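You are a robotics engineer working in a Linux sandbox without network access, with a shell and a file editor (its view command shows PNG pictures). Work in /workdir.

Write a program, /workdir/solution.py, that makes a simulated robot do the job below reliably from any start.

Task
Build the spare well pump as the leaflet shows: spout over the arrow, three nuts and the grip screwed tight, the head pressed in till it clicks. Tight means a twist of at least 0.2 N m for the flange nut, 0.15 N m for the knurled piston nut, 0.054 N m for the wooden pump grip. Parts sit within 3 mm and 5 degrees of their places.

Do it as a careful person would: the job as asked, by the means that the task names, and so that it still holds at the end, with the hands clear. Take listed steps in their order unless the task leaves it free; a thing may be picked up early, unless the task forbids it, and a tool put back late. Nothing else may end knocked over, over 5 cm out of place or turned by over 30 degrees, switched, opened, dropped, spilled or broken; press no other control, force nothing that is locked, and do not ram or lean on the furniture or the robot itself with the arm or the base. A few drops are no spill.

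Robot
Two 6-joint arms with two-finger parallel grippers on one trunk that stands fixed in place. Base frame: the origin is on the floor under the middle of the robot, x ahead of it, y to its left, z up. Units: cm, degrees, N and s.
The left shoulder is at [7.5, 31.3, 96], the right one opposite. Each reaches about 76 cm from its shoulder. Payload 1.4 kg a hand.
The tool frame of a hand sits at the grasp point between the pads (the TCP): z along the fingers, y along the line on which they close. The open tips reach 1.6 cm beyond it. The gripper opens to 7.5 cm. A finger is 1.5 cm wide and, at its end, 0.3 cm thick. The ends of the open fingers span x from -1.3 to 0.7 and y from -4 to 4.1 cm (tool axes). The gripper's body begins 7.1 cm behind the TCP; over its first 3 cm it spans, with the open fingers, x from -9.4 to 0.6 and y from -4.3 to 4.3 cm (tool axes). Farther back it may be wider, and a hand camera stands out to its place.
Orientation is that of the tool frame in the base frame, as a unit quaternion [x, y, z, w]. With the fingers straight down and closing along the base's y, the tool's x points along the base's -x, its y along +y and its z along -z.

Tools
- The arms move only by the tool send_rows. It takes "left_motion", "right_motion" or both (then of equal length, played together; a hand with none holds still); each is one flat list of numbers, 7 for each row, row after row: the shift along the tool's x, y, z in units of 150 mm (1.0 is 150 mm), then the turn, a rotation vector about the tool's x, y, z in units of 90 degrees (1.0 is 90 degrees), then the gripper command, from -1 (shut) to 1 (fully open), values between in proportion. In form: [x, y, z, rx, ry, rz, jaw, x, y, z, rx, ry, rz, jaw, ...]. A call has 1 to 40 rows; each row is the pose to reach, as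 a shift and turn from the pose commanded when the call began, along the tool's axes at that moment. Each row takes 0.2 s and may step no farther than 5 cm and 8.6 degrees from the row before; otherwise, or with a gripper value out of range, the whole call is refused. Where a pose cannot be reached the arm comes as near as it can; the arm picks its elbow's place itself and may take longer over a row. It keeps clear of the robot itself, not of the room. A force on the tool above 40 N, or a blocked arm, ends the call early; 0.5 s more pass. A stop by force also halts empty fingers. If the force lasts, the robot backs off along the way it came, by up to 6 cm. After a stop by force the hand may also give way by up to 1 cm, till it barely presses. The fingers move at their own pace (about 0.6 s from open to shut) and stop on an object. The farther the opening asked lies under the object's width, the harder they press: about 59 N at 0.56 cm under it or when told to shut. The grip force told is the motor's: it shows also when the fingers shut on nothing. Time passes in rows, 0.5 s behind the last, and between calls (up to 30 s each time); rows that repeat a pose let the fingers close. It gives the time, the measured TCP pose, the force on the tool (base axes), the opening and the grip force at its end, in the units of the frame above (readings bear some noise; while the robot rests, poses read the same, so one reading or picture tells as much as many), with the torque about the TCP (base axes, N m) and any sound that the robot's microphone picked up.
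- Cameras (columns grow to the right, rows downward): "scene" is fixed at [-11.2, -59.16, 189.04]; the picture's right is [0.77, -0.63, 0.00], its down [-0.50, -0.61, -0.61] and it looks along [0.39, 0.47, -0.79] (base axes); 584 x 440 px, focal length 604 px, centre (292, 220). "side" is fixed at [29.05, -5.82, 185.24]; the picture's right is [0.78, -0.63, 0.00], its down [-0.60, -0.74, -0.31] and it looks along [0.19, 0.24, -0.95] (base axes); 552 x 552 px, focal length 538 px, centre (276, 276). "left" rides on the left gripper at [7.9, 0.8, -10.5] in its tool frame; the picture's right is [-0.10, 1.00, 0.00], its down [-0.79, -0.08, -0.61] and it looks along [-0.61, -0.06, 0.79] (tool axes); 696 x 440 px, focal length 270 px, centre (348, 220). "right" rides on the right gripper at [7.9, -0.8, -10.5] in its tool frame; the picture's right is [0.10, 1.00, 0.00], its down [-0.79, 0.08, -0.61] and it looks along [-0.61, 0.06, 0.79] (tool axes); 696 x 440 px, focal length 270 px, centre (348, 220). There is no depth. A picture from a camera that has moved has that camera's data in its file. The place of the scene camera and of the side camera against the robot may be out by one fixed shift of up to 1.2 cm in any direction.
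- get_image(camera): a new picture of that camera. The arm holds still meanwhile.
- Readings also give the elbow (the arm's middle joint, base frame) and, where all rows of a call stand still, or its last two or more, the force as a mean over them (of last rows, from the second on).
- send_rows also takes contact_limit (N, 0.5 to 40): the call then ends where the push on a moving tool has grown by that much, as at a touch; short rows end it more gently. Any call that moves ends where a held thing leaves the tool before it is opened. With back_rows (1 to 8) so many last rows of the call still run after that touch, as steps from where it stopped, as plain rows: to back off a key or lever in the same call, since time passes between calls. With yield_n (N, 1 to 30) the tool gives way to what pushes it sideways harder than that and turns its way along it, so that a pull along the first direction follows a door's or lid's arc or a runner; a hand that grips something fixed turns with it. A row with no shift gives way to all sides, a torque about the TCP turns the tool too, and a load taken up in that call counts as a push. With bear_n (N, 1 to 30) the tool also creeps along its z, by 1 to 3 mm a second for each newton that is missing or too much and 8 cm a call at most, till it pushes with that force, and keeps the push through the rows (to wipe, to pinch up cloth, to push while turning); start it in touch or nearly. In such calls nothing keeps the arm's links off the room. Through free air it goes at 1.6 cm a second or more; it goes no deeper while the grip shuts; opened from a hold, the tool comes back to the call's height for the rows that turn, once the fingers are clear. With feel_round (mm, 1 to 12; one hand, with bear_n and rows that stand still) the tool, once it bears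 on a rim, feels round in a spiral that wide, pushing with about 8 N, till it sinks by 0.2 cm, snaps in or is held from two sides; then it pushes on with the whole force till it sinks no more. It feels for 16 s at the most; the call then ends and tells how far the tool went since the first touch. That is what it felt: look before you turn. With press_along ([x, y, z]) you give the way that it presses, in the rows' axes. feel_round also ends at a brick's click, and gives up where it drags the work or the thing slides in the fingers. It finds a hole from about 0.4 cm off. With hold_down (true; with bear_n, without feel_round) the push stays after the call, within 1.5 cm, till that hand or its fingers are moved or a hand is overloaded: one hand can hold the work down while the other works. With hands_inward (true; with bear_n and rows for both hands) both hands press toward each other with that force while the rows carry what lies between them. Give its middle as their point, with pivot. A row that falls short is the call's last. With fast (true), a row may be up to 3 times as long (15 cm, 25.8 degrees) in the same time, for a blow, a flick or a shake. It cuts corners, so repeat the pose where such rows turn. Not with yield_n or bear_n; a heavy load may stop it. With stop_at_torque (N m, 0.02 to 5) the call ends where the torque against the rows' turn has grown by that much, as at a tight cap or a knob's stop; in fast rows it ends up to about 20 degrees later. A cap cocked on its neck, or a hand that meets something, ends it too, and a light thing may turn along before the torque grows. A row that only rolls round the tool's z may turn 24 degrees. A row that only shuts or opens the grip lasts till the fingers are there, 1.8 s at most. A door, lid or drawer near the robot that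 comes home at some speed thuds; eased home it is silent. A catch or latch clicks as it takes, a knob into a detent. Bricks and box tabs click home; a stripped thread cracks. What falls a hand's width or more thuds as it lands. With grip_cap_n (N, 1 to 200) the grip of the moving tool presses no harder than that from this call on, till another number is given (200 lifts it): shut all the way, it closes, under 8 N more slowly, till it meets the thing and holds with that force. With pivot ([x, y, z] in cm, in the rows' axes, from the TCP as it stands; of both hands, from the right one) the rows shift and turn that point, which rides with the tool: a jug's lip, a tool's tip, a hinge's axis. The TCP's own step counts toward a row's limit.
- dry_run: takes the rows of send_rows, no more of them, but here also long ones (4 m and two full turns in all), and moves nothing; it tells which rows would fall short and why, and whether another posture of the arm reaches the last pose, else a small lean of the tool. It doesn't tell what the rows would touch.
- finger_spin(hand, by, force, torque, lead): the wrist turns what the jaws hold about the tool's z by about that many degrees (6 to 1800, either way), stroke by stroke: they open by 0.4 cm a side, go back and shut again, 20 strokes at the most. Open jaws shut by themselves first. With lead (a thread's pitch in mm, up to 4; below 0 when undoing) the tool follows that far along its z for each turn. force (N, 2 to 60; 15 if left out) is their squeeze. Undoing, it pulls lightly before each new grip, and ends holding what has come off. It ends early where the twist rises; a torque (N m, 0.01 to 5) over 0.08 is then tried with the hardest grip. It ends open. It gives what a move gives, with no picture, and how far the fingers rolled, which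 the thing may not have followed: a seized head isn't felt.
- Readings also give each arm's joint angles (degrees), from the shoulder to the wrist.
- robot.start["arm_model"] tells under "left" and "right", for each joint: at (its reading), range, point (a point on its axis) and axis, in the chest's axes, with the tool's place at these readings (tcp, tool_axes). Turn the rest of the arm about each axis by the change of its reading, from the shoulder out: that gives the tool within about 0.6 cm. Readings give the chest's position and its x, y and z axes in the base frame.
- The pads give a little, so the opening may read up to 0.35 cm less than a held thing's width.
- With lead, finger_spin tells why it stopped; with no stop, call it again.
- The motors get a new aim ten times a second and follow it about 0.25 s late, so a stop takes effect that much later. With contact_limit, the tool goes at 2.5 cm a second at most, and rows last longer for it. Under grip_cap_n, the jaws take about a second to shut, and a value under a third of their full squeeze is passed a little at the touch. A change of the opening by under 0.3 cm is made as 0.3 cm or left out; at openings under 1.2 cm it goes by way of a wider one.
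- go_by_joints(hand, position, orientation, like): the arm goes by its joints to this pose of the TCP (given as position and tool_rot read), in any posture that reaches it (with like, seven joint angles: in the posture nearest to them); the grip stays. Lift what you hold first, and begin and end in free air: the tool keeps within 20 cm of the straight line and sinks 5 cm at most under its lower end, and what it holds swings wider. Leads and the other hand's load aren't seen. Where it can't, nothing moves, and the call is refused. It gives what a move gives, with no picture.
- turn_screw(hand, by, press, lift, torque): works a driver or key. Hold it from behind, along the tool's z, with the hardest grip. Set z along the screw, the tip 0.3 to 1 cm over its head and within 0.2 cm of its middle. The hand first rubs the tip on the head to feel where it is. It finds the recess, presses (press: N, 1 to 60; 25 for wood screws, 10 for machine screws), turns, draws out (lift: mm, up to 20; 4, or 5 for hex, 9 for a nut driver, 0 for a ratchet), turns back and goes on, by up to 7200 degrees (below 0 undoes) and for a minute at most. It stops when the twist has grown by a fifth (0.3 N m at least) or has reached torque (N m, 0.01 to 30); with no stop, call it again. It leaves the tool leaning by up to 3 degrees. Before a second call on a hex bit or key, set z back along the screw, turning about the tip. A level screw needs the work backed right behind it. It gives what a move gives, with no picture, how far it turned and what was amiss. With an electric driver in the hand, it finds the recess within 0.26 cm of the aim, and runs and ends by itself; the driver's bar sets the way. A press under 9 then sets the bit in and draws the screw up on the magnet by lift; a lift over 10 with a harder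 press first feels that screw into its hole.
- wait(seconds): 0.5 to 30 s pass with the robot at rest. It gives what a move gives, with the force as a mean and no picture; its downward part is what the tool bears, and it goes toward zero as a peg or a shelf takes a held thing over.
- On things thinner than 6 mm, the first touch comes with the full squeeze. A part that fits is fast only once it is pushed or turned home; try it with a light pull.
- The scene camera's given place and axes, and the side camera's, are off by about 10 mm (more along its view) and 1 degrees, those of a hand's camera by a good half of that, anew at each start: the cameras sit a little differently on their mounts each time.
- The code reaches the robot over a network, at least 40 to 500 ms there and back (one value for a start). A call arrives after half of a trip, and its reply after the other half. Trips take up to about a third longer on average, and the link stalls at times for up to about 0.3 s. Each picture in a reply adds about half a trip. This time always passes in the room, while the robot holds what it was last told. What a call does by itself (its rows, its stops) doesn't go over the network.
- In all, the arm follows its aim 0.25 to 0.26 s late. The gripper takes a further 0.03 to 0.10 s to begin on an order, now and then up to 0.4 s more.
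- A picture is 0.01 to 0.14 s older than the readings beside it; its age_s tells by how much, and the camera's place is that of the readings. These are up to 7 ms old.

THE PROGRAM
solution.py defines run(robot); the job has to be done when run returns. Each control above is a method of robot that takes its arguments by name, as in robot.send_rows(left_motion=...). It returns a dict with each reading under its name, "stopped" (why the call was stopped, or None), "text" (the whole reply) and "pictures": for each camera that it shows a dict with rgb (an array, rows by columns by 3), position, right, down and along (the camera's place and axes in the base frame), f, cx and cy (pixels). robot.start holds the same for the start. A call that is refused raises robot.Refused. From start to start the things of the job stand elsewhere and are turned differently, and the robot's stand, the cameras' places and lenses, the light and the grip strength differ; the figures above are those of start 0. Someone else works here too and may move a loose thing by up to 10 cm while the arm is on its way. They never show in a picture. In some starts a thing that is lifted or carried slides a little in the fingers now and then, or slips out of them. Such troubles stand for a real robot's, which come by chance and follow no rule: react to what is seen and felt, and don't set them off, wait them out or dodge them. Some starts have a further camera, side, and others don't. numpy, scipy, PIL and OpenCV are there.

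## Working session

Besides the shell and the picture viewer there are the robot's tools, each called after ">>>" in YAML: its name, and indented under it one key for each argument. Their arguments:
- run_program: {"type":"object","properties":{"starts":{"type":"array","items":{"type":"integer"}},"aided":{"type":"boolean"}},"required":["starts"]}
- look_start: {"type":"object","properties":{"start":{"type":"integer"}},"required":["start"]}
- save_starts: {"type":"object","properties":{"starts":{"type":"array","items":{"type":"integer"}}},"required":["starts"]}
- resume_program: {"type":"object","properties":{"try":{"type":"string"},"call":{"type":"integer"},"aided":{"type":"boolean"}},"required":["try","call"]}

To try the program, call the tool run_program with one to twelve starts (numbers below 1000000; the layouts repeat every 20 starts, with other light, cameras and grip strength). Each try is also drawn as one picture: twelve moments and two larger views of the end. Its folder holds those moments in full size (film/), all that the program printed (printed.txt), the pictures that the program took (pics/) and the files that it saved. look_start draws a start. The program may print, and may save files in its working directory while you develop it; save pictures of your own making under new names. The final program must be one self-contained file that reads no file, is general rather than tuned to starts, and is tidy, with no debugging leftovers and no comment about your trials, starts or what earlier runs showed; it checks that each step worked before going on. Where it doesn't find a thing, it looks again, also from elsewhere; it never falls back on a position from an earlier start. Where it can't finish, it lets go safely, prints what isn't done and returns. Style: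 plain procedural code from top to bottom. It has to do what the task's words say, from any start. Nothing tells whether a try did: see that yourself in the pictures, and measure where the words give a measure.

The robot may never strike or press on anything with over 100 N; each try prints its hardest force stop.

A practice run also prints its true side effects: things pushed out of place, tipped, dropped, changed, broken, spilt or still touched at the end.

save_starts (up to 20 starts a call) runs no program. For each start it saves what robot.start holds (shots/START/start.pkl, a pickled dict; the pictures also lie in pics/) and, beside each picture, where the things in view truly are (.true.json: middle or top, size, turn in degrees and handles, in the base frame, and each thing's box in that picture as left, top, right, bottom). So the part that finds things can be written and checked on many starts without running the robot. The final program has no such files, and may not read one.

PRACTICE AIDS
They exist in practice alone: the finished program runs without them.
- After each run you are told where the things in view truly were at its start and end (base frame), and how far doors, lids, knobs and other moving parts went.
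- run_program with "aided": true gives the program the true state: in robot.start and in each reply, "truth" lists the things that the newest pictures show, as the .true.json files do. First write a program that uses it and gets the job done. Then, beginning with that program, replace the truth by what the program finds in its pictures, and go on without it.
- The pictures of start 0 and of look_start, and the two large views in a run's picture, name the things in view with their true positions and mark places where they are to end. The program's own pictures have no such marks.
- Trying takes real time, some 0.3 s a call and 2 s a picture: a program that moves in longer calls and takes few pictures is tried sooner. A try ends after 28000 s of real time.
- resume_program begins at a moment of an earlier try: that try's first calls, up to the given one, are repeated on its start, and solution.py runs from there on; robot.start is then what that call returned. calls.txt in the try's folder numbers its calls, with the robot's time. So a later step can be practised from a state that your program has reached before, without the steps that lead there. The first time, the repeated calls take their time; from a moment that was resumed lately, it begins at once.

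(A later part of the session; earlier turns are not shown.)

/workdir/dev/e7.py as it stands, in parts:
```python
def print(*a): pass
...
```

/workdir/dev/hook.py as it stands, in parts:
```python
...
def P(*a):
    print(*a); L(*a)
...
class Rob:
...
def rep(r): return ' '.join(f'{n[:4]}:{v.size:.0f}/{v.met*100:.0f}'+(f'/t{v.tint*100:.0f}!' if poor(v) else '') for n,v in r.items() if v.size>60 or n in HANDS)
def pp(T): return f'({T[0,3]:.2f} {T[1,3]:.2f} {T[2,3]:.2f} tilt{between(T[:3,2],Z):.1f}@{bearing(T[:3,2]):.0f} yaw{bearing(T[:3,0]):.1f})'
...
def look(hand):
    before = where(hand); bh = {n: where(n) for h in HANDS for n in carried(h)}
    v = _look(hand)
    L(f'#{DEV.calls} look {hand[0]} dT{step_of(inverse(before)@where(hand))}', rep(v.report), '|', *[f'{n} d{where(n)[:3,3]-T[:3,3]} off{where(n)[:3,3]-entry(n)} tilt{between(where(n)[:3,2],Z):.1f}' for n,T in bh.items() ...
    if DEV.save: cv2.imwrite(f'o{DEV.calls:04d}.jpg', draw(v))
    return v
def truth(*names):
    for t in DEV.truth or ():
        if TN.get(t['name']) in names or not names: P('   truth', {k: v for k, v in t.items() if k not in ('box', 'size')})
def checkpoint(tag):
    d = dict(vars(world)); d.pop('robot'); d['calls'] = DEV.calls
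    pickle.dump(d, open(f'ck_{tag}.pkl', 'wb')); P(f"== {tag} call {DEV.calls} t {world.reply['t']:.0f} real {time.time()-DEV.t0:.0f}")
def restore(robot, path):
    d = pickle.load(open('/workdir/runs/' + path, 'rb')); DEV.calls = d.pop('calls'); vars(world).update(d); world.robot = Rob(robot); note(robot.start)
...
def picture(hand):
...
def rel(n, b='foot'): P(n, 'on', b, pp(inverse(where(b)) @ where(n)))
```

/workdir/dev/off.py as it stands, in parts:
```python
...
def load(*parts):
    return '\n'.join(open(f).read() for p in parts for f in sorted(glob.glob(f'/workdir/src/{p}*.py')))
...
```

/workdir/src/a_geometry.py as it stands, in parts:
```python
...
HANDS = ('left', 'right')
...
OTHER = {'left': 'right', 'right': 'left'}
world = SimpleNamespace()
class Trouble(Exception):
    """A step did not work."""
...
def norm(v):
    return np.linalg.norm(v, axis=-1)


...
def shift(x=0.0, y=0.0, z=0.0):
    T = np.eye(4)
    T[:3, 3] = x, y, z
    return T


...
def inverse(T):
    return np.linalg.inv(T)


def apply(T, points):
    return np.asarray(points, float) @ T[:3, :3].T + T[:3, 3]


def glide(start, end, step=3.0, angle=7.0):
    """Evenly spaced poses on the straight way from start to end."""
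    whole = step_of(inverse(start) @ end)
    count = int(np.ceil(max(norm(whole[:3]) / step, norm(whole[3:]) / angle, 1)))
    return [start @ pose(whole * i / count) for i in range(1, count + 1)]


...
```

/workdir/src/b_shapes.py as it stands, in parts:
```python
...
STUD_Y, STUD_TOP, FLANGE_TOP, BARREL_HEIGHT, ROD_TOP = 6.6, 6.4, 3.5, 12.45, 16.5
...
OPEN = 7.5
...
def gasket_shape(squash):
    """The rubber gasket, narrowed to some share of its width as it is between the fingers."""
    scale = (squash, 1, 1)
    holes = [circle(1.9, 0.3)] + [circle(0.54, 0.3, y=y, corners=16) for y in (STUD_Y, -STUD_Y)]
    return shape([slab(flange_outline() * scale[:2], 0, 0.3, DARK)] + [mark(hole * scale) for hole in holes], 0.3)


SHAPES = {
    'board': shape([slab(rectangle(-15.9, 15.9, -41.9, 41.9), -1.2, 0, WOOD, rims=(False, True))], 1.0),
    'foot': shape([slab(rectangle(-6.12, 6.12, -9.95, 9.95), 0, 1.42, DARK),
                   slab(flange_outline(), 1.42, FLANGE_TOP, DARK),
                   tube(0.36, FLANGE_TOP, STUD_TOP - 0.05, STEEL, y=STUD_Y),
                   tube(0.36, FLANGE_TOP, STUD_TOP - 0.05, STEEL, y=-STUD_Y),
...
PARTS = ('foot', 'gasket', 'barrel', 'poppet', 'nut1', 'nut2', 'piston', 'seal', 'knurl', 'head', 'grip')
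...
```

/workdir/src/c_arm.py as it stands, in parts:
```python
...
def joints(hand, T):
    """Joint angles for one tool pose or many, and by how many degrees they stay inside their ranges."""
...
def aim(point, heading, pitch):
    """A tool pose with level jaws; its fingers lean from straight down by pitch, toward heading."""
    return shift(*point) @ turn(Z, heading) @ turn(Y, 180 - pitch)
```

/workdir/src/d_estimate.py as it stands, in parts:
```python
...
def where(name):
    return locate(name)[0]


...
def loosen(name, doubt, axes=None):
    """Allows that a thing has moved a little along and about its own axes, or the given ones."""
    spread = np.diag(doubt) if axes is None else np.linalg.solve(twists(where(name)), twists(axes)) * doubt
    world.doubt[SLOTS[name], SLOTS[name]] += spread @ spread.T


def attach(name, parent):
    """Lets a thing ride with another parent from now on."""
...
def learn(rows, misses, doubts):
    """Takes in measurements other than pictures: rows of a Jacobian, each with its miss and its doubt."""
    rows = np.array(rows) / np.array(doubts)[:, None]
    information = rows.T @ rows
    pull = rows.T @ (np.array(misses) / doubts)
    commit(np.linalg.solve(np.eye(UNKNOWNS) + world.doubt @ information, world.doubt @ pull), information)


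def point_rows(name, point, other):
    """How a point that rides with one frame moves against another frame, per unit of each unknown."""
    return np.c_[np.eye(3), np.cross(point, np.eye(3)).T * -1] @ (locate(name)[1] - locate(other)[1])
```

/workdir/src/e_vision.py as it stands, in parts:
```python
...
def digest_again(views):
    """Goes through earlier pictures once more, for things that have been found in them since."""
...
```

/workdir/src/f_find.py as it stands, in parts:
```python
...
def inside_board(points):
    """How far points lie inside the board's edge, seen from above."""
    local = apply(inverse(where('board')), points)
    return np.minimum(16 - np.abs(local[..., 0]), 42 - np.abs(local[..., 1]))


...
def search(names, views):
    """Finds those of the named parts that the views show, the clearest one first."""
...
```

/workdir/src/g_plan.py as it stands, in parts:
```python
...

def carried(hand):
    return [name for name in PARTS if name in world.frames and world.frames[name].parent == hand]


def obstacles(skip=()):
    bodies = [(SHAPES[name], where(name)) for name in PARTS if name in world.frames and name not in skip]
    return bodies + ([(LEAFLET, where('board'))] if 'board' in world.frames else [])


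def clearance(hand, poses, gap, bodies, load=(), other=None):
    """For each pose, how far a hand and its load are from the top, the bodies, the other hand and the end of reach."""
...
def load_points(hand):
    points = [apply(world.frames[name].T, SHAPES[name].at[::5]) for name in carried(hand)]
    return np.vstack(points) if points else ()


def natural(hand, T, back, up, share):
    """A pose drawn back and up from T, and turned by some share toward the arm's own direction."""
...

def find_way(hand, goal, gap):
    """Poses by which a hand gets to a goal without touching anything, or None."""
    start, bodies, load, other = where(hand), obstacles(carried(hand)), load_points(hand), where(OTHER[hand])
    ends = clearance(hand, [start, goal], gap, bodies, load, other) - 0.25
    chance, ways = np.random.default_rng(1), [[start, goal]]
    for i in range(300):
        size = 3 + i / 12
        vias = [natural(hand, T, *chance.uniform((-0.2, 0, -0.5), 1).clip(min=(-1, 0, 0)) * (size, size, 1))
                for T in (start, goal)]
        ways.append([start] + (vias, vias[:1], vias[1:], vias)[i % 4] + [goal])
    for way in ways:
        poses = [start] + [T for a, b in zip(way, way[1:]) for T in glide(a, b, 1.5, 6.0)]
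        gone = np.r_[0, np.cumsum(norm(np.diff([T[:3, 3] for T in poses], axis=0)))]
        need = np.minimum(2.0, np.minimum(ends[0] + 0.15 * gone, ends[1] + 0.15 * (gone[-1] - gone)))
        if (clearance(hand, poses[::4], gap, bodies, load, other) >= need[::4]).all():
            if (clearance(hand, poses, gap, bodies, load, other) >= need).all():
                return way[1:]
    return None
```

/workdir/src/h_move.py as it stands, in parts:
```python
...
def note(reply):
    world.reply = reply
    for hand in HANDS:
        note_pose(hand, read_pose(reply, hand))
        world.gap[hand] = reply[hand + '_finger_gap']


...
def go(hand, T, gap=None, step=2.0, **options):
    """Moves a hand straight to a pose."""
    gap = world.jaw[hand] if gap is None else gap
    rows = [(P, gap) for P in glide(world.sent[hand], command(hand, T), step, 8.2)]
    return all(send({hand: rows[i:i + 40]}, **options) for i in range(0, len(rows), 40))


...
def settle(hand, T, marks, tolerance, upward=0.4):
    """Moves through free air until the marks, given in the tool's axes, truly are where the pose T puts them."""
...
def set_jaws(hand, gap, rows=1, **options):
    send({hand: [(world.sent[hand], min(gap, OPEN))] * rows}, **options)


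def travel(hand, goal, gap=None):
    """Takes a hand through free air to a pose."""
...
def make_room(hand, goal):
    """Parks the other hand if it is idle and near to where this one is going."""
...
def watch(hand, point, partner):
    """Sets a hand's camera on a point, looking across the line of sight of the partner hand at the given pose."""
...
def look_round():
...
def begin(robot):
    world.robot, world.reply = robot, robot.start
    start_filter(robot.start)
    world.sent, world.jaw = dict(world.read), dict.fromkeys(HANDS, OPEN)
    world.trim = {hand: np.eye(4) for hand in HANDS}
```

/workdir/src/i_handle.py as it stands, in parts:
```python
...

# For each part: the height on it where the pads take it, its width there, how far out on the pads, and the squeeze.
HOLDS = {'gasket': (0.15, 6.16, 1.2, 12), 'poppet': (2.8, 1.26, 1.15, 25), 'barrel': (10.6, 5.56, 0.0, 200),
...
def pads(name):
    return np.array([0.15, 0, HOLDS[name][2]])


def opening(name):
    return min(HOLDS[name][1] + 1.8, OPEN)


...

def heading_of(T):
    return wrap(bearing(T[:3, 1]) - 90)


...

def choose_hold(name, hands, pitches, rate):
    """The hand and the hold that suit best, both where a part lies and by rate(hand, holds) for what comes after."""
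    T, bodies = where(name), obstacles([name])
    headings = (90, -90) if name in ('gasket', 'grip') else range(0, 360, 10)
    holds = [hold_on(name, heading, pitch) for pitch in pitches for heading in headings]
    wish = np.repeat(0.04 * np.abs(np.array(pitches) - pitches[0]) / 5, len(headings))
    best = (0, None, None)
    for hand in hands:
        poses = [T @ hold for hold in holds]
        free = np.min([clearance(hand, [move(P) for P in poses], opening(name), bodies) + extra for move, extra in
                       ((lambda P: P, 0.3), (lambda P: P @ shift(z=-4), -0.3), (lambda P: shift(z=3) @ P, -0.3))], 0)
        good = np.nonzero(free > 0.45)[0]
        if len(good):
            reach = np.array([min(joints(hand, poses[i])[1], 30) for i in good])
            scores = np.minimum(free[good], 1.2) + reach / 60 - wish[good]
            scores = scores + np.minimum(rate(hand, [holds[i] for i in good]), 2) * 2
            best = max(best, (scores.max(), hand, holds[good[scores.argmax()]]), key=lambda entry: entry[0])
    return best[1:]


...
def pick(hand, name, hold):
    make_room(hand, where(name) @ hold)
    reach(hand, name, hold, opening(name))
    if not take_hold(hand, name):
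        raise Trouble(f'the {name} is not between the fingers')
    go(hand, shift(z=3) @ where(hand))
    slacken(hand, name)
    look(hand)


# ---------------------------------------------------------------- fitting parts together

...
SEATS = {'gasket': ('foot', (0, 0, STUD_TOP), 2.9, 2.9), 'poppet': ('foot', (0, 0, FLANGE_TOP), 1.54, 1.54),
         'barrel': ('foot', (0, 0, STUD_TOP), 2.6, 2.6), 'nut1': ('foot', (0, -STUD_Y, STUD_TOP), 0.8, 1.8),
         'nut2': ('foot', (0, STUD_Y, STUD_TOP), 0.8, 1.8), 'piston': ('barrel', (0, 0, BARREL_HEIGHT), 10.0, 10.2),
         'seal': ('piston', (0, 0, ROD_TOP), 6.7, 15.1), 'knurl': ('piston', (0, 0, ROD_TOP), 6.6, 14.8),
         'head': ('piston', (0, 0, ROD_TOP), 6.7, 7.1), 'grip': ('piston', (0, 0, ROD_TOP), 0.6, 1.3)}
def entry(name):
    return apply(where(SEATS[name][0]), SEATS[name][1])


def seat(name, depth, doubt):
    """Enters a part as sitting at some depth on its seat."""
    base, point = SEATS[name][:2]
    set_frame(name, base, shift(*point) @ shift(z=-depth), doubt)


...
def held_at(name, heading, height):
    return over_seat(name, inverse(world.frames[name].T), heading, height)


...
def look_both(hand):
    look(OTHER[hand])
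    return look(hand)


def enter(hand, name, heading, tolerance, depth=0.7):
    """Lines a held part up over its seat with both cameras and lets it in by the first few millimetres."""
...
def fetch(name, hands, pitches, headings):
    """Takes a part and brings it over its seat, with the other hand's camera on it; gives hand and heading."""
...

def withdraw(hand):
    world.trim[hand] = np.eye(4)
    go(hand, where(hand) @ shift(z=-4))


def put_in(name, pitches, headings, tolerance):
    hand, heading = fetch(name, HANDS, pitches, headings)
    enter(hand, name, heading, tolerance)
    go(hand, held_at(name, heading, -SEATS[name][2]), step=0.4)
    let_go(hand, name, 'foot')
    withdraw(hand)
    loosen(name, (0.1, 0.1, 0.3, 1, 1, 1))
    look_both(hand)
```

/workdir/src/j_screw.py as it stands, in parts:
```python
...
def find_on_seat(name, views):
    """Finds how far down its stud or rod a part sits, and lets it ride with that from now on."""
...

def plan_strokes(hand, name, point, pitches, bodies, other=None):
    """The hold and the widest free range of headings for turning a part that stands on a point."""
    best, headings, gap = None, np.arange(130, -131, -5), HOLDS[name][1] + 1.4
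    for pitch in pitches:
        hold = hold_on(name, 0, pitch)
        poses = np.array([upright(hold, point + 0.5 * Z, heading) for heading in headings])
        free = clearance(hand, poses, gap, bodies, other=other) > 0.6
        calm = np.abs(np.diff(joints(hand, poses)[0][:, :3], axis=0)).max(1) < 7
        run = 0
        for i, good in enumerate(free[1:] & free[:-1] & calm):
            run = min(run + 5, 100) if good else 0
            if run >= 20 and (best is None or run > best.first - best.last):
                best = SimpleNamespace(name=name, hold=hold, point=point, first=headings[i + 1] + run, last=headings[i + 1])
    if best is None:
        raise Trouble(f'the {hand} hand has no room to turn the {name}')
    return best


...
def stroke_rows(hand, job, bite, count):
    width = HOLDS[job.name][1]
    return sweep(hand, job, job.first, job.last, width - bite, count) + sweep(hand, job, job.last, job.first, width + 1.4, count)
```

```bash
cd /workdir && cat dev/hook.py dev/x1.py dev/x2.py dev/x3.py dev/off.py dev/mont.py lg.sh mk.sh
```

```text
# ================= dev hooks
import pickle, os, time, json
np.set_printoptions(precision=2, suppress=True, linewidth=200)
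DEV = SimpleNamespace(calls=0, log=None, truth=None, n=0, save=True, t0=time.time())
TN={'pump foot':'foot','rubber gasket':'gasket','brass poppet':'poppet','pump barrel':'barrel','pump piston':'piston','leather seal':'seal','flange nut':'nut','knurled piston nut':'knurl','pump head':'head','wooden pump grip':'grip','pump board':'board'}
def L(*a):
    if DEV.log is None: DEV.log = open('log.txt', 'w')
    print(*a, file=DEV.log, flush=True)
def P(*a):
    print(*a); L(*a)
def extra(r):
    return [l for l in r['text'].split('\n') if l.strip() and not l.startswith(('t:', 'left_', 'right_', 'chest', 'left joints allow', 'right joints allow', 'stops so far', 'stopped in'))]
def hp(T):
    return f'({T[0,3]:.2f} {T[1,3]:.2f} {T[2,3]:.2f} h{heading_of(T):.1f} p{between(T[:3,2],-Z):.1f} r{np.degrees(np.arcsin(T[2,1])):.1f})'
class Rob:
    def __init__(s, r): s.r = r; s.start = r.start
    def __getattr__(s, n):
        f = getattr(s.r, n)
        def g(**k):
            DEV.calls += 1
            r = f(**k); DEV.last = r
            if 'truth' in r and r['truth']: DEV.truth = r['truth']
            if n == 'get_image': DEV.pic = r['pictures'][k['camera']]
            return r
        return g
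_send = send
def send(legs, **o):
    d = _send(legs, **o); r = world.reply
    for h, rows in legs.items():
        e = world.read[h] @ inverse(rows[-1][0])
        L(f"#{DEV.calls} t{r['t']:.0f} {h[0]} n{len(rows)} {hp(where(h))} lag{world.read[h][:3,3]-rows[-1][0][:3,3]} {step_of(e)[3:].round(1)} F{r[h+'_force']} T{r[h+'_wrist_torque']} g{r[h+'_finger_gap']}/{r[h+'_grip_force']}", o or '', r['stopped'] or '', extra(r) or '')
    return d
def draw(view, k=2):
    im = cv2.resize((view.rgb[:,:,::-1]**0.8*255).astype(np.uint8), None, fx=k, fy=k, interpolation=cv2.INTER_CUBIC)
    bodies = scene_bodies({})
    for (body,T),(idx,o) in zip(bodies, visible_edges(view,bodies,bodies)):
        if body is CARRIAGE or not len(idx): continue
        for u in trace(view,body,T,idx).pixels: cv2.circle(im,tuple(((u+0.5)*k-0.5).round().astype(int)),1,(0,255,0),-1)
    return im[::-1,::-1].copy()
def rep(r): return ' '.join(f'{n[:4]}:{v.size:.0f}/{v.met*100:.0f}'+(f'/t{v.tint*100:.0f}!' if poor(v) else '') for n,v in r.items() if v.size>60 or n in HANDS)
def pp(T): return f'({T[0,3]:.2f} {T[1,3]:.2f} {T[2,3]:.2f} tilt{between(T[:3,2],Z):.1f}@{bearing(T[:3,2]):.0f} yaw{bearing(T[:3,0]):.1f})'
_look = look
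def look(hand):
    before = where(hand); bh = {n: where(n) for h in HANDS for n in carried(h)}
    v = _look(hand)
    L(f'#{DEV.calls} look {hand[0]} dT{step_of(inverse(before)@where(hand))}', rep(v.report), '|', *[f'{n} d{where(n)[:3,3]-T[:3,3]} off{where(n)[:3,3]-entry(n)} tilt{between(where(n)[:3,2],Z):.1f}' for n,T in bh.items()])
    if DEV.save: cv2.imwrite(f'o{DEV.calls:04d}.jpg', draw(v))
    return v
def truth(*names):
    for t in DEV.truth or ():
        if TN.get(t['name']) in names or not names: P('   truth', {k: v for k, v in t.items() if k not in ('box', 'size')})
def checkpoint(tag):
    d = dict(vars(world)); d.pop('robot'); d['calls'] = DEV.calls
    pickle.dump(d, open(f'ck_{tag}.pkl', 'wb')); P(f"== {tag} call {DEV.calls} t {world.reply['t']:.0f} real {time.time()-DEV.t0:.0f}")
def restore(robot, path):
    d = pickle.load(open('/workdir/runs/' + path, 'rb')); DEV.calls = d.pop('calls'); vars(world).update(d); world.robot = Rob(robot); note(robot.start)
def snap(cam):
    world.robot.get_image(camera=cam)
_picture = picture
def picture(hand):
    d = dict(vars(world)); d.pop('robot'); d['reply'] = {k: v for k, v in d['reply'].items() if k != 'pictures'}
    d.pop('views', None)
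    state = pickle.dumps(d)
    v = _picture(hand)
    if DEV.save:
        pic = dict(DEV.pic); pic['rgb'] = cv2.imencode('.png', np.asarray(pic['rgb']), [cv2.IMWRITE_PNG_COMPRESSION, 1])[1]
        pickle.dump((hand, state, pic), open(f's{DEV.calls:04d}.pkl', 'wb'))
    return v
def rel(n, b='foot'): P(n, 'on', b, pp(inverse(where(b)) @ where(n)))
def run(robot):
    begin(Rob(robot))
    survey(look_round())
    checkpoint('survey')
    put_in('gasket', (35, 25, 45), (-90,), 0.07); rel('gasket'); checkpoint('gasket')
    world.covered.add('gasket')
    put_in('poppet', (40, 30, 50), (-50, -70, -30), 0.08); rel('poppet'); checkpoint('poppet')
    put_in('barrel', (45, 55, 35, 65), (-50,), 0.07); rel('barrel'); checkpoint('barrel')
    world.covered.add('poppet')
    if where('nut1')[1,3] < where('nut2')[1,3]:
        a,b=where('nut1'),where('nut2'); lay('nut1',b); lay('nut2',a)
    name='nut1'
    hand, heading = fetch(name, ['left'], (50,45,40), (-55,))
    for _ in range(3):
        settle(hand, held_at(name, heading, 0.3), holes(name), 0.04); look_both(hand)
    checkpoint('nutover')
def locate_on(name, views):
    base, point, way = SEATS[name]
    world.frames.pop(name, None)
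    depths = np.arange(-0.4, way + 0.2, 0.05)
    masked = [(v, uncovered(v, v.hands)) for v in views]
    scores = match(SHAPES[name], where(base) @ shift(*point), -np.outer(depths, Z), masked, 0.05)
    L('scores', scores[::2])
    set_frame(name, base, shift(*point) @ shift(z=-depths[scores.argmax()]), (0.03, 0.03, 0.1, 1, 1, 0.1))
def run(robot):
    restore(robot,'020_start1/ck_nutover.pkl')
    name,hand='nut1','left'
    let_go(hand,name,'foot')
    locate_on(name,[picture(hand)]); look_both(hand); rel(name)
    hold=hold_on(name,0,50)
    first,last=-15,-105
    pt=where(name)[:3,3].copy(); pt[:2]=entry(name)[:2]
    world.trim[hand]=np.eye(4)
    go(hand, upright(hold,pt,-55))
    send({hand: arc(hand,hold,pt,-55,first,4.2)})
    look(hand)
    for i in range(34):
        pt=where(name)[:3,3].copy(); pt[:2]=entry(name)[:2]
        T=command(hand,upright(hold,pt,first))
        rows=[(T,4.2),(T,2.35)]+arc(hand,hold,pt,first,last,2.35,0.03)
        ok=send({hand: rows+rows[-1:]}, stop_at_torque=0.25)
        a=heading_of(where(hand))
        world.frames[name].T[2,3]-=0.03
        loosen(name,(0,0,0.02,0,0,0))
        rows=[(world.sent[hand],4.2)]*2+arc(hand,hold,pt,a,first,4.2)[1::2]+[(T,4.2)]
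        send({hand: rows}, fast=True)
        if i%3==2 or not ok: look(hand); P(i,ok,a,(inverse(where('foot'))@where(name))[:3,3])
    checkpoint('a')
def run(robot):
    restore(robot,'030_start1/ck_pistonin.pkl')
    name,hand,heading='piston','right',45
    go(hand, held_at(name, heading, -SEATS[name][2]), step=0.6)
    let_go(hand,name,'foot'); seat(name,10.2,(0.15,0.15,0.05,0.5,0.5,0.1))
    withdraw(hand); look_both(hand); rel(name,'barrel'); truth('piston')
    checkpoint('piston')
    for name,pitches in (('seal',(45,35,55)),('knurl',(50,40,55))):
        hand,heading=fetch(name,HANDS,pitches,(-45,-30,-60))
        enter(hand,name,heading,0.07)
        checkpoint(name+'in')
        go(hand, held_at(name, heading, -SEATS[name][2]+0.8), step=0.4); slacken(hand,name); loosen('piston',(0.1,0.1,0,0.2,0.2,0)); look_both(hand); rel(name,'barrel')
        go(hand, held_at(name, heading, -SEATS[name][2]), step=0.2); slacken(hand,name); look_both(hand); rel(name,'barrel')
        let_go(hand,name,'foot'); seat(name,SEATS[name][3],(0.05,0.05,0.3,1,1,0.1)); world.covered.add(name)
        withdraw(hand); loosen('piston',(0.1,0.1,0,0.2,0.2,0)); look_both(hand); rel('piston','barrel'); truth('piston',name)
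        checkpoint(name)
import pickle,glob,sys,os,time
def load(*parts):
    return '\n'.join(open(f).read() for p in parts for f in sorted(glob.glob(f'/workdir/src/{p}*.py')))
exec(compile(load('[a-z]'),'sol','exec'))
np.set_printoptions(precision=2, suppress=True, linewidth=180)
TN={'pump foot':'foot','rubber gasket':'gasket','brass poppet':'poppet','pump barrel':'barrel','pump piston':'piston','leather seal':'seal','flange nut':'nut','knurled piston nut':'knurl','pump head':'head','wooden pump grip':'grip','pump board':'board'}
MID={'foot':(-0.7,0,3.2),'gasket':(0,0,.15),'poppet':(0,0,1.62),'barrel':(2.65,0,6.22),'piston':(0,0,8.25),'seal':(0,0,.7),'nut':(0,0,.8),'knurl':(0,0,1.3),'head':(0,0,1.38),'grip':(0,0,1.94),'board':(0,0,0)}
def truth_poses(L):
    out={}
    for t in L:
        n=TN[t['name']]; T=shift(*t['centre'])@turn(Z,t['yaw']-90)@shift(*-np.array(MID[n]))
        if n=='nut':
            n='nut1' if 'nut1' not in out or norm(out['nut1'][0][:3,3]-T[:3,3])<0.5 else 'nut2'
        out[n]=(T,t.get('tilt',0))
    if 'head' in out and 'gasket' in out and 'board' not in out:
        G=out['gasket'][0]; B=G@shift(-10,29,-0.8); out['board']=(B,0)
    if 'board' in out and out['board'][0][0,0]<0: out['board']=(out['board'][0]@turn(Z,180),0)
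    return out
def draw(view,names=None,k=2,gamma=1):
    im=cv2.resize((view.rgb[:,:,::-1]**gamma*255).astype(np.uint8),None,fx=k,fy=k,interpolation=cv2.INTER_CUBIC)
    bodies=scene_bodies({})
    for (body,T),(idx,o) in zip(bodies,visible_edges(view,bodies,bodies)):
        if body is CARRIAGE or not len(idx): continue
        for u in trace(view,body,T,idx).pixels: cv2.circle(im,tuple(((u+0.5)*k-0.5).round().astype(int)),0 if k<3 else 1,(0,255,0),-1)
    return im[::-1,::-1].copy()
def rep(r): return ' '.join(f'{n}:{v.size:.0f}/{v.met:.2f}/{v.tint:.2f}' for n,v in r.items())
def shot(f):
    hand,state,pic=pickle.load(open(f,'rb')); pic['rgb']=cv2.imdecode(pic['rgb'],1); return hand,pickle.loads(state),pic
import sys,glob,cv2,numpy as np
# mont.py RUN ids... [-c x0 y0 x1 y1] [-s scale] [-n cols]
a=sys.argv[1:]; crop=None; sc=0.5; cols=2
if '-c' in a: i=a.index('-c'); crop=list(map(int,a[i+1:i+5])); del a[i:i+5]
if '-s' in a: i=a.index('-s'); sc=float(a[i+1]); del a[i:i+2]
if '-n' in a: i=a.index('-n'); cols=int(a[i+1]); del a[i:i+2]
d=sorted(glob.glob('/workdir/runs/'+(a[0]+'*' if a[0]!='-' else '*')))[-1]; t=[]
for k in a[1:]:
    if k[0]=='f': im=cv2.imread(sorted(glob.glob(d+'/film/*'))[int(k[1:])]); im=cv2.resize(im,(int(1392*sc),int(1392*sc*im.shape[0]/im.shape[1])))
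    else:
        if k[0]=='p':
            calls=[int(l.split()[0]) for l in open(d+'/calls.txt') if 'get_image' in l]
            fs=[f for f in sorted(glob.glob(d+'/pics/*.png'),key=lambda f:int(f.split('/')[-1].split('_')[0])) if '/000_' not in f]
            f=fs[calls.index(int(k[1:]))-len(calls)]; im=cv2.imread(f)
            if 'left' in f or 'right' in f: im=im[::-1,::-1]
            im=cv2.resize((255*(im/255)**0.8).astype(np.uint8),None,fx=2,fy=2,interpolation=cv2.INTER_CUBIC)
        else: im=cv2.imread(d+'/o%04d.jpg'%int(k))
        if crop: im=im[crop[1]:crop[3],crop[0]:crop[2]]
        im=cv2.resize(im,None,fx=sc,fy=sc,interpolation=cv2.INTER_AREA if sc<1 else cv2.INTER_CUBIC)
    t.append(cv2.putText(im.copy(),k,(5,20),0,0.6,(0,0,255),2))
H=max(i.shape[0] for i in t); W=max(i.shape[1] for i in t)
t=[cv2.copyMakeBorder(i,0,H-i.shape[0],0,W-i.shape[1],0) for i in t]; cols=min(cols,len(t))
while len(t)%cols: t.append(t[0]*0)
cv2.imwrite('/workdir/v/a.png',np.vstack([np.hstack(t[i:i+cols]) for i in range(0,len(t),cols)]))
#!/bin/bash
# lg.sh [pattern] [run]
d=$(ls -d /workdir/runs/${2}* | tail -1); grep -E "${1:-.}" $d/log.txt | sed -e 's/ F\[.*\] g/ g/' -e 's/  */ /g' | cut -c1-${W:-260}
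#!/bin/bash
cd /workdir; cat src/[a-z]*.py dev/hook.py dev/$1.py > solution.py; python -m py_compile solution.py
```

```bash
cd /workdir && ls runs/032_start1 | head -80 | tr '\n' ' '; cat runs/032_start1/printed.txt | tail -20; python dev/mont.py 032 289 294 f-2 f-1 -s 0.5
```

```text
calls.txt ck_piston.pkl ck_seal.pkl ck_sealin.pkl film film.png log.txt o0247.jpg o0248.jpg o0250.jpg o0252.jpg o0257.jpg o0261.jpg o0262.jpg o0265.jpg o0266.jpg o0270.jpg o0271.jpg o0273.jpg o0274.jpg o0276.jpg o0277.jpg o0279.jpg o0280.jpg o0283.jpg o0284.jpg o0287.jpg o0289.jpg o0294.jpg pics printed.txt s0247.pkl s0248.pkl s0250.pkl s0252.pkl s0257.pkl s0261.pkl s0262.pkl s0265.pkl s0266.pkl s0270.pkl s0271.pkl s0273.pkl s0274.pkl s0276.pkl s0277.pkl s0279.pkl s0280.pkl s0283.pkl s0284.pkl s0287.pkl s0289.pkl s0294.pkl solution.py seal on barrel (-0.09 0.21 12.84 tilt0.7@65 yaw-177.2)
seal on barrel (-0.27 0.10 12.52 tilt4.5@-138 yaw-177.5)
piston on barrel (-0.01 0.16 2.21 tilt0.2@-143 yaw0.0)
   truth {'name': 'pump piston', 'centre': [52.9, 1.8, 87.5], 'yaw': 89.0, 'tilt': 0, 'foot_top_z': [79.3, 95.8]}
   truth {'name': 'leather seal', 'centre': [53.0, 1.9, 81.4], 'yaw': -157.0, 'tilt': 0, 'foot_top_z': [80.7, 82.1]}
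== seal call 284 t 382 real 127
Traceback (most recent call last):
  File "solution.py", line 1402, in run
    hand,heading=fetch(name,HANDS,pitches,(-45,-30,-60))
                 ~~~~~^^^^^^^^^^^^^^^^^^^^^^^^^^^^^^^^^^
  File "solution.py", line 1262, in fetch
    travel(hand, held_at(name, heading, 2))
    ~~~~~~^^^^^^^^^^^^^^^^^^^^^^^^^^^^^^^^^
  File "solution.py", line 974, in travel
    raise Trouble(f'the {hand} hand was stopped on its way')
<run_path>.Trouble: the right hand was stopped on its way
```

View /workdir/v/a.png

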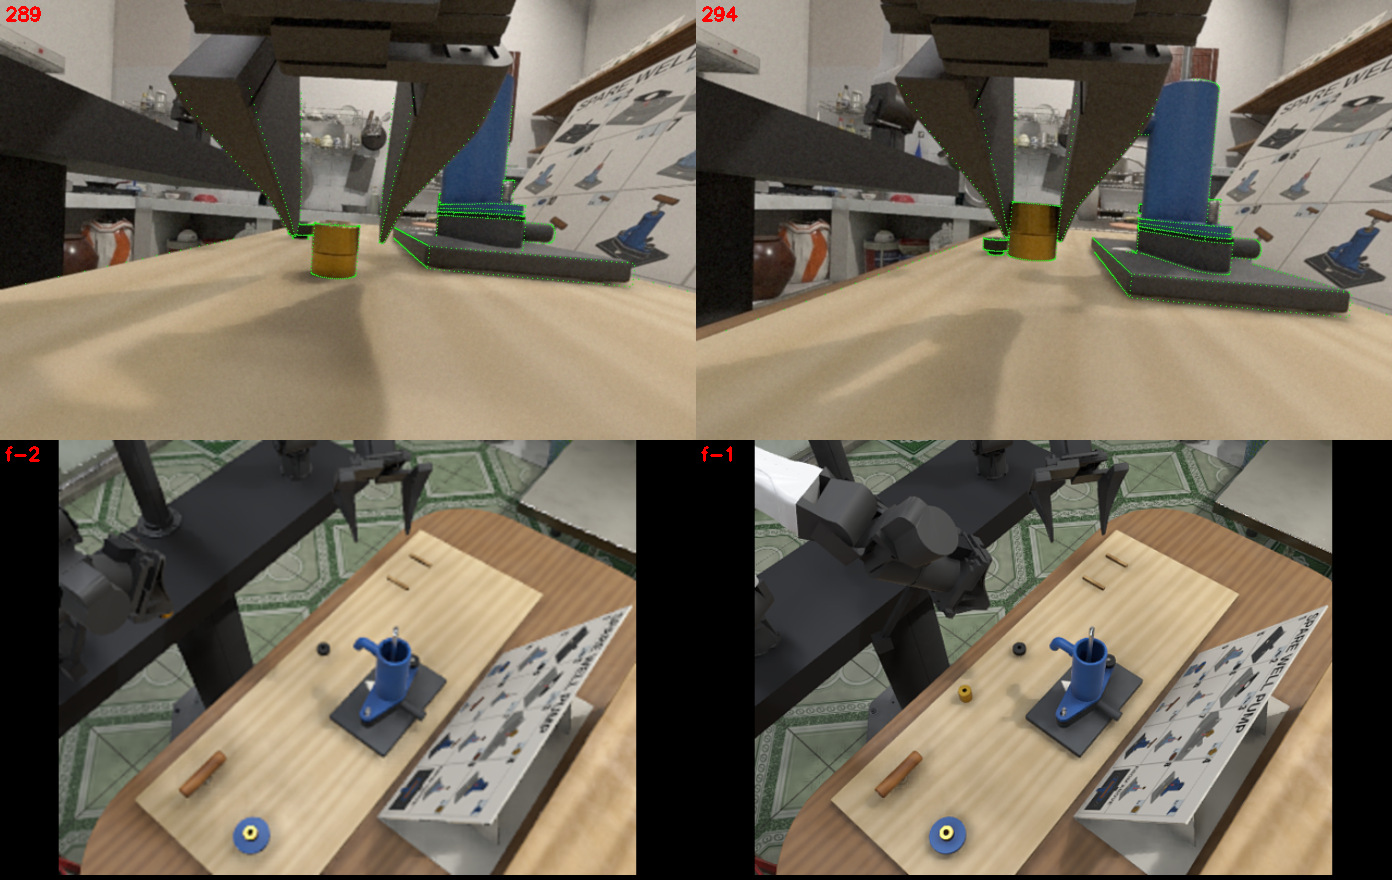

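```bash
cd /workdir && python dev/mont.py 032 p287 p289 p294 -c 560 340 780 580 -s 2 -n 3; grep -l "" shots/*/pics/*.true.json | head -2; ls shots | tr '\n' ' '; python - <<'E'
import json,glob
for s in (2,15,9):
    f=sorted(glob.glob(f'/workdir/shots/{s}/pics/*side*.true.json')+glob.glob(f'/workdir/shots/{s}/pics/*scene*.true.json'))[0]
    d=json.load(open(f)); d=d['things'] if isinstance(d,dict) and 'things' in d else d
    for t in d:
        if 'knurl' in t['name'] or 'piston' in t['name']: print(s,t)
E
```

```text
shots/0/pics/000_left.true.json
shots/0/pics/000_right.true.json
0 1 10 11 12 13 14 15 16 17 18 19 2 3 4 5 6 7 8 9 2 {'name': 'pump piston', 'centre': [66.1, -3.5, 81.4], 'size': [4.1, 4.1, 16.5], 'yaw': 167.0, 'tilt': 0, 'foot_top_z': [73.2, 89.7], 'box': [389, 211, 420, 269]}
2 {'name': 'knurled piston nut', 'centre': [38.2, -14.3, 73.2], 'size': [2.5, 2.5, 2.6], 'yaw': -84.0, 'tilt': 90, 'foot_top_z': [71.5, 74.8], 'box': [267, 346, 287, 365]}
15 {'name': 'pump piston', 'centre': [47.8, -21.9, 81.4], 'size': [4.1, 4.1, 16.5], 'yaw': -37.0, 'tilt': 0, 'foot_top_z': [73.2, 89.7], 'box': [333, 42, 350, 105]}
15 {'name': 'knurled piston nut', 'centre': [43.0, 31.0, 73.2], 'size': [2.5, 2.5, 2.6], 'yaw': 93.0, 'tilt': 90, 'foot_top_z': [71.5, 74.8], 'box': [320, 283, 335, 298]}
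9 {'name': 'pump piston', 'centre': [47.1, -51.4, 73.2], 'size': [4.1, 4.1, 16.5], 'yaw': -166.0, 'tilt': 97, 'foot_top_z': [69.4, 76.9], 'box': [399, 300, 454, 372]}
9 {'name': 'knurled piston nut', 'centre': [27.6, -15.8, 73.3], 'size': [2.5, 2.5, 2.6], 'yaw': 134.0, 'tilt': 0, 'foot_top_z': [72.0, 74.6], 'box': [262, 242, 273, 258]}
```

View /workdir/v/a.png

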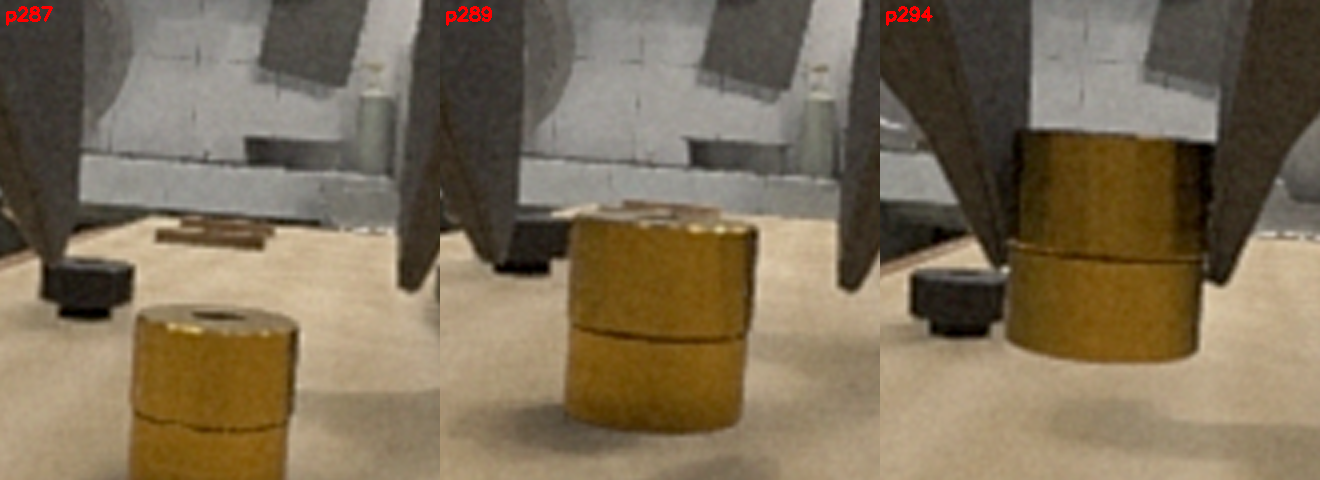

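```bash
cd /workdir && python - <<'E'
import re
def sub(f,a,b,c=1):
    s=open(f).read(); assert a in s,(f,a); open(f,'w').write(s.replace(a,b) if c==0 else s.replace(a,b,c))
# planning
sub('src/g_plan.py','''def carried(hand):
    return [name for name in PARTS if name in world.frames and world.frames[name].parent == hand]
''','''def carried(holder):
    """The parts that ride with a hand or with another part."""
    held = [name for name in PARTS if name in world.frames and world.frames[name].parent == holder]
    return held + [rider for name in held for rider in carried(name)]
''')
sub('src/g_plan.py','''    points = [apply(world.frames[name].T, SHAPES[name].at[::5]) for name in carried(hand)]''',
'''    points = [apply(inverse(where(hand)) @ where(name), SHAPES[name].at[::5]) for name in carried(hand)]''')
s=open('src/g_plan.py').read()
i=s.index('def find_way')
s=s[:i]+'''def find_way(hand, goal, gap):
    """The shortest of many ways by which a hand gets to a goal untouched, with its load over the table, or None."""
    start, bodies, load, other = where(hand), obstacles(carried(hand)), load_points(hand), where(OTHER[hand])
    ends = clearance(hand, [start, goal], gap, bodies, load, other) - 0.25
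    chance, ways, top = np.random.default_rng(1), [[start, goal]], max(start[2, 3], goal[2, 3])
    for i in range(500):
        size, vias = 3 + i / 20, []
        for T in (start, goal):
            back, up, share = chance.uniform((-0.5, 0, -0.5), 1)
            vias.append(natural(hand, T, back * size, up * size + (top - T[2, 3]) * chance.integers(2), max(share, 0)))
        ways.append([start] + (vias, vias[:1], vias[1:], vias)[i % 4] + [goal])
    if len(load):
        rim = min(inside_board(start[:3, 3]), inside_board(goal[:3, 3]), 0) - 0.1
        ways = [way for way in ways if min(inside_board(T[:3, 3]) for T in way) > rim]
    for way in sorted(ways, key=lambda way: sum(norm(b[:3, 3] - a[:3, 3]) for a, b in zip(way, way[1:]))):
        poses = [start] + [T for a, b in zip(way, way[1:]) for T in glide(a, b, 1.5, 6.0)]
        gone = np.r_[0, np.cumsum(norm(np.diff([T[:3, 3] for T in poses], axis=0)))]
        need = np.minimum(2.0, np.minimum(ends[0] + 0.15 * gone, ends[1] + 0.15 * (gone[-1] - gone)))
        if all((clearance(hand, poses[k::4], gap, bodies, load, other) >= need[k::4]).all()
               for k in (2, 0, 1, 3) if k < len(poses)):
            return way[1:]
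    return None
'''
open('src/g_plan.py','w').write(s)

s=open('src/i_handle.py').read()
i=s.index('# For each part: the height'); j=s.index('def heading_of')
s=s[:i]+'''# For each grasp: the part, the point on it between the pads, its width there, how far out on the pads, the squeeze.
GRASPS = {'gasket': ('gasket', (0, 0, 0.15), 6.16, 1.2, 12), 'poppet': ('poppet', (0, 0, 2.8), 1.26, 1.15, 25),
          'barrel': ('barrel', (0, 0, 10.6), 5.56, 0.0, 200), 'nut1': ('nut1', (0, 0, 1.1), 2.62, 1.0, 25),
          'nut2': ('nut2', (0, 0, 1.1), 2.62, 1.0, 25), 'piston': ('piston', (0, 0, 14.2), 0.78, 0.3, 200),
          'disc': ('piston', (0, 0, 0.35), 4.06, 1.1, 200), 'seal': ('seal', (0, 0, 1.25), 4.24, 1.15, 15),
          'knurl': ('knurl', (0, 0, 1.9), 2.44, 0.9, 30), 'head': ('head', (0, 0, 1.3), 5.76, 0.9, 200),
          'grip': ('grip', (0, 0, 2.77), 2.16, 0.2, 200), 'stud1': ('foot', (0, -STUD_Y, 5.3), 0.76, 0.9, 25),
          'stud2': ('foot', (0, STUD_Y, 5.3), 0.76, 0.9, 25)}
GRASPS = {key: SimpleNamespace(part=part, point=np.array(point, float), width=width, pads=np.array([0.15, 0, out]),
                               squeeze=squeeze, opening=min(width + 1.8, OPEN))
          for key, (part, point, width, out, squeeze) in GRASPS.items()}


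def hold_on(key, heading, pitch):
    """The tool's pose in a part's own frame when it has that grasp."""
    return aim(GRASPS[key].point, heading, pitch) @ shift(*-GRASPS[key].pads)


'''+s[j:]
i=s.index('def choose_hold'); j=s.index('# ---------------------------------------------------------------- fitting parts')
s=s[:i]+'''def choose_hold(key, hands, pitches, rate=None):
    """The hand and the hold that suit best, both where a part is and by rate(hand, holds) for what comes after."""
    grasp = GRASPS[key]
    T, bodies = where(grasp.part), obstacles([grasp.part] + carried(grasp.part))
    headings = (90, -90) if key in ('gasket', 'grip') else range(0, 360, 10)
    holds = [hold_on(key, heading, pitch) for pitch in pitches for heading in headings]
    wish = np.repeat(0.04 * np.abs(np.array(pitches) - pitches[0]) / 5, len(headings))
    best = (0, None, None)
    for hand in hands:
        poses, other = [T @ hold for hold in holds], where(OTHER[hand]) if carried(OTHER[hand]) else None
        free = np.min([clearance(hand, [move(P) for P in poses], grasp.opening, bodies, other=other) + extra
                       for move, extra in ((lambda P: P, 0.3), (lambda P: P @ shift(z=-4), -0.3),
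                                           (lambda P: shift(z=3 * (other is None)) @ P, 0))], 0)
        good = np.nonzero(free > 0.45)[0]
        if len(good):
            room = np.array([min(joints(hand, poses[i])[1], 30) for i in good])
            scores = np.minimum(free[good], 1.2 if other is None else 4) + room / 60 - wish[good]
            if rate:
                scores = scores + np.minimum(rate(hand, [holds[i] for i in good]), 2) * 2
            best = max(best, (scores.max(), hand, holds[good[scores.argmax()]]), key=lambda entry: entry[0])
    return best[1:]


def take_hold(hand, key):
    """Shuts the jaws on a part, which then rides with the hand, centred between the pads."""
    grasp = GRASPS[key]
    if key == 'gasket':
        set_jaws(hand, grasp.width - 0.8, 3)
        SHAPES[key] = gasket_shape(world.gap[hand] / grasp.width)
    else:
        set_jaws(hand, 0.0, 3, grip_cap_n=grasp.squeeze)
        if abs(world.gap[hand] + 0.15 - grasp.width) > 0.45:
            raise Trouble(f'the {grasp.part} is not between the fingers')
    loosen(grasp.part, (0.06, 0.4, 0.06, 3, 1, 3), where(hand) @ shift(*grasp.pads))
    attach(grasp.part, hand)
    world.grasp[hand] = grasp
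    for _ in range(2):
        across = where(hand)[:3, 1]
        points = apply(where(grasp.part), grasp.point + np.outer((-0.6, 0.6), Z))
        learn([across @ point_rows(grasp.part, point, hand) for point in points],
              (where(hand)[:3, 3] - points) @ across, (0.05, 0.05))


def let_go(hand, parent=None):
    grasp = world.grasp.pop(hand)
    if world.frames[grasp.part].parent == hand:
        attach(grasp.part, parent)
    set_jaws(hand, grasp.opening, 2, grip_cap_n=200)
    SHAPES['gasket'] = gasket_shape(1.0)
    loosen(grasp.part, (0.1, 0.1, 0.1, 1, 1, 1))


def slacken(hand, amount=1.0):
    """Allows that the held part has slid or swung between the pads."""
    grasp = world.grasp[hand]
    loosen(grasp.part, np.array((0.15, 0.02, 0.15, 0.4, 4, 0.4)) * amount, where(hand) @ shift(*grasp.pads))


def reach(hand, key, hold):
    """Brings the open fingers round a part, looking on the way."""
    grasp = GRASPS[key]
    make_room(hand, where(grasp.part) @ hold)
    travel(hand, where(grasp.part) @ hold @ shift(z=-4), grasp.opening)
    look(hand)
    go(hand, where(grasp.part) @ hold @ shift(z=-1.5))
    look(hand)
    settle(hand, where(grasp.part) @ hold, [grasp.pads], 0.13, 1.0)


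def pick(hand, key, hold):
    reach(hand, key, hold)
    take_hold(hand, key)
    go(hand, shift(z=3) @ where(hand))
    slacken(hand)
    look(hand)


def withdraw(hand):
    world.trim[hand] = np.eye(4)
    go(hand, where(hand) @ shift(z=-4))


def hand_over(giver, key, pitches):
    """Lets the other hand take the held part by another grasp."""
    hand, hold = choose_hold(key, [OTHER[giver]], pitches)
    if hand is None:
        raise Trouble(f'the {OTHER[giver]} hand cannot take the {GRASPS[key].part} over')
    reach(hand, key, hold)
    take_hold(hand, key)
    let_go(giver)
    withdraw(giver)
    slacken(hand)
    look_both(hand)


'''+s[j:]
s=s.replace('slacken(hand, name)','slacken(hand)').replace("opening(name)","GRASPS[name].opening").replace("let_go(hand, name, 'foot')","let_go(hand, 'foot')")
s=s.replace('''def withdraw(hand):
    world.trim[hand] = np.eye(4)
    go(hand, where(hand) @ shift(z=-4))


def put_in''','def put_in')
open('src/i_handle.py','w').write(s)
sub('src/h_move.py',"dict(world.read), dict.fromkeys(HANDS, OPEN)","dict(world.read), dict.fromkeys(HANDS, OPEN)\n    world.grasp = {}")
sub('dev/hook.py',"world.robot = Rob(robot); note(robot.start)","world.robot = Rob(robot); note(robot.start); world.grasp = getattr(world, 'grasp', {})")
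sub('dev/hook.py',"for n in carried(h)}","for n in carried(h)[:1] if n in SEATS}")
s=open('src/j_screw.py').read()
s=s.replace("def plan_strokes(hand, name, point,","def plan_strokes(hand, key, point,").replace("HOLDS[name][1] + 1.4","GRASPS[key].width + 1.4").replace("hold_on(name, 0, pitch)","hold_on(key, 0, pitch)").replace("name=name, hold","key=key, hold").replace("turn the {name}","turn the {GRASPS[key].part}").replace("HOLDS[job.name][1]","GRASPS[job.key].width")
open('src/j_screw.py','w').write(s)
E
cat > dev/x4.py <<'E'
def run(robot):
    restore(robot,'032_start1/ck_seal.pkl')
    name='knurl'
    for attempt in range(3):
        try:
            hand,heading=fetch(name,HANDS,(50,40,55),(-45,-30,-60))
            break
        except Trouble as t:
            P('trouble',t); truth('knurl')
            for h in list(world.grasp): let_go(h)
            world.frames.pop(name)
            views=look_round(); digest_again(views); search([name],views); P([rep(r) for r in digest_again(views)]); P(pp(where(name))); truth('knurl')
    enter(hand,name,heading,0.07)
    checkpoint('knurlin')
    go(hand, held_at(name, heading, -SEATS[name][2]+0.8), step=0.4); slacken(hand); loosen('piston',(0.1,0.1,0,0.2,0.2,0)); look_both(hand); rel(name,'barrel')
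    let_go(hand,'foot'); seat(name,14,(0.05,0.05,0.5,1,1,0.1)); world.covered.add(name)
    withdraw(hand); loosen('piston',(0.1,0.1,0,0.2,0.2,0)); look_both(hand); rel('piston','barrel'); truth('piston',name,'seal')
    checkpoint(name)
    B,hold=choose_hold('piston',['right'],(80,70,90),lambda h,holds: np.array([-abs(heading_of(where('piston')@H)-60)/100 for H in holds]))
    reach(B,'piston',hold); take_hold(B,'piston')
    go(B, shift(z=10)@where(B), step=1.0); slacken(B)
    world.covered-={'seal','knurl'}
    watch(OTHER[B], apply(where('piston'),(0,0,3)), where(B))
    v=[picture(h) for h in HANDS]
    find_on_seat('knurl',v); look_both(B); rel('knurl','piston'); rel('seal','piston'); rel('piston','barrel'); truth('piston',name,'seal')
    checkpoint('lifted')
E
./mk.sh x4; tail -3 runs/032_start1/calls.txt; grep -n "^284" runs/032_start1/calls.txt
```

```text
294 392.2 s get_image
295 397.0 s send_rows
296 398.8 s send_rows
284:284 382.1 s get_image
```

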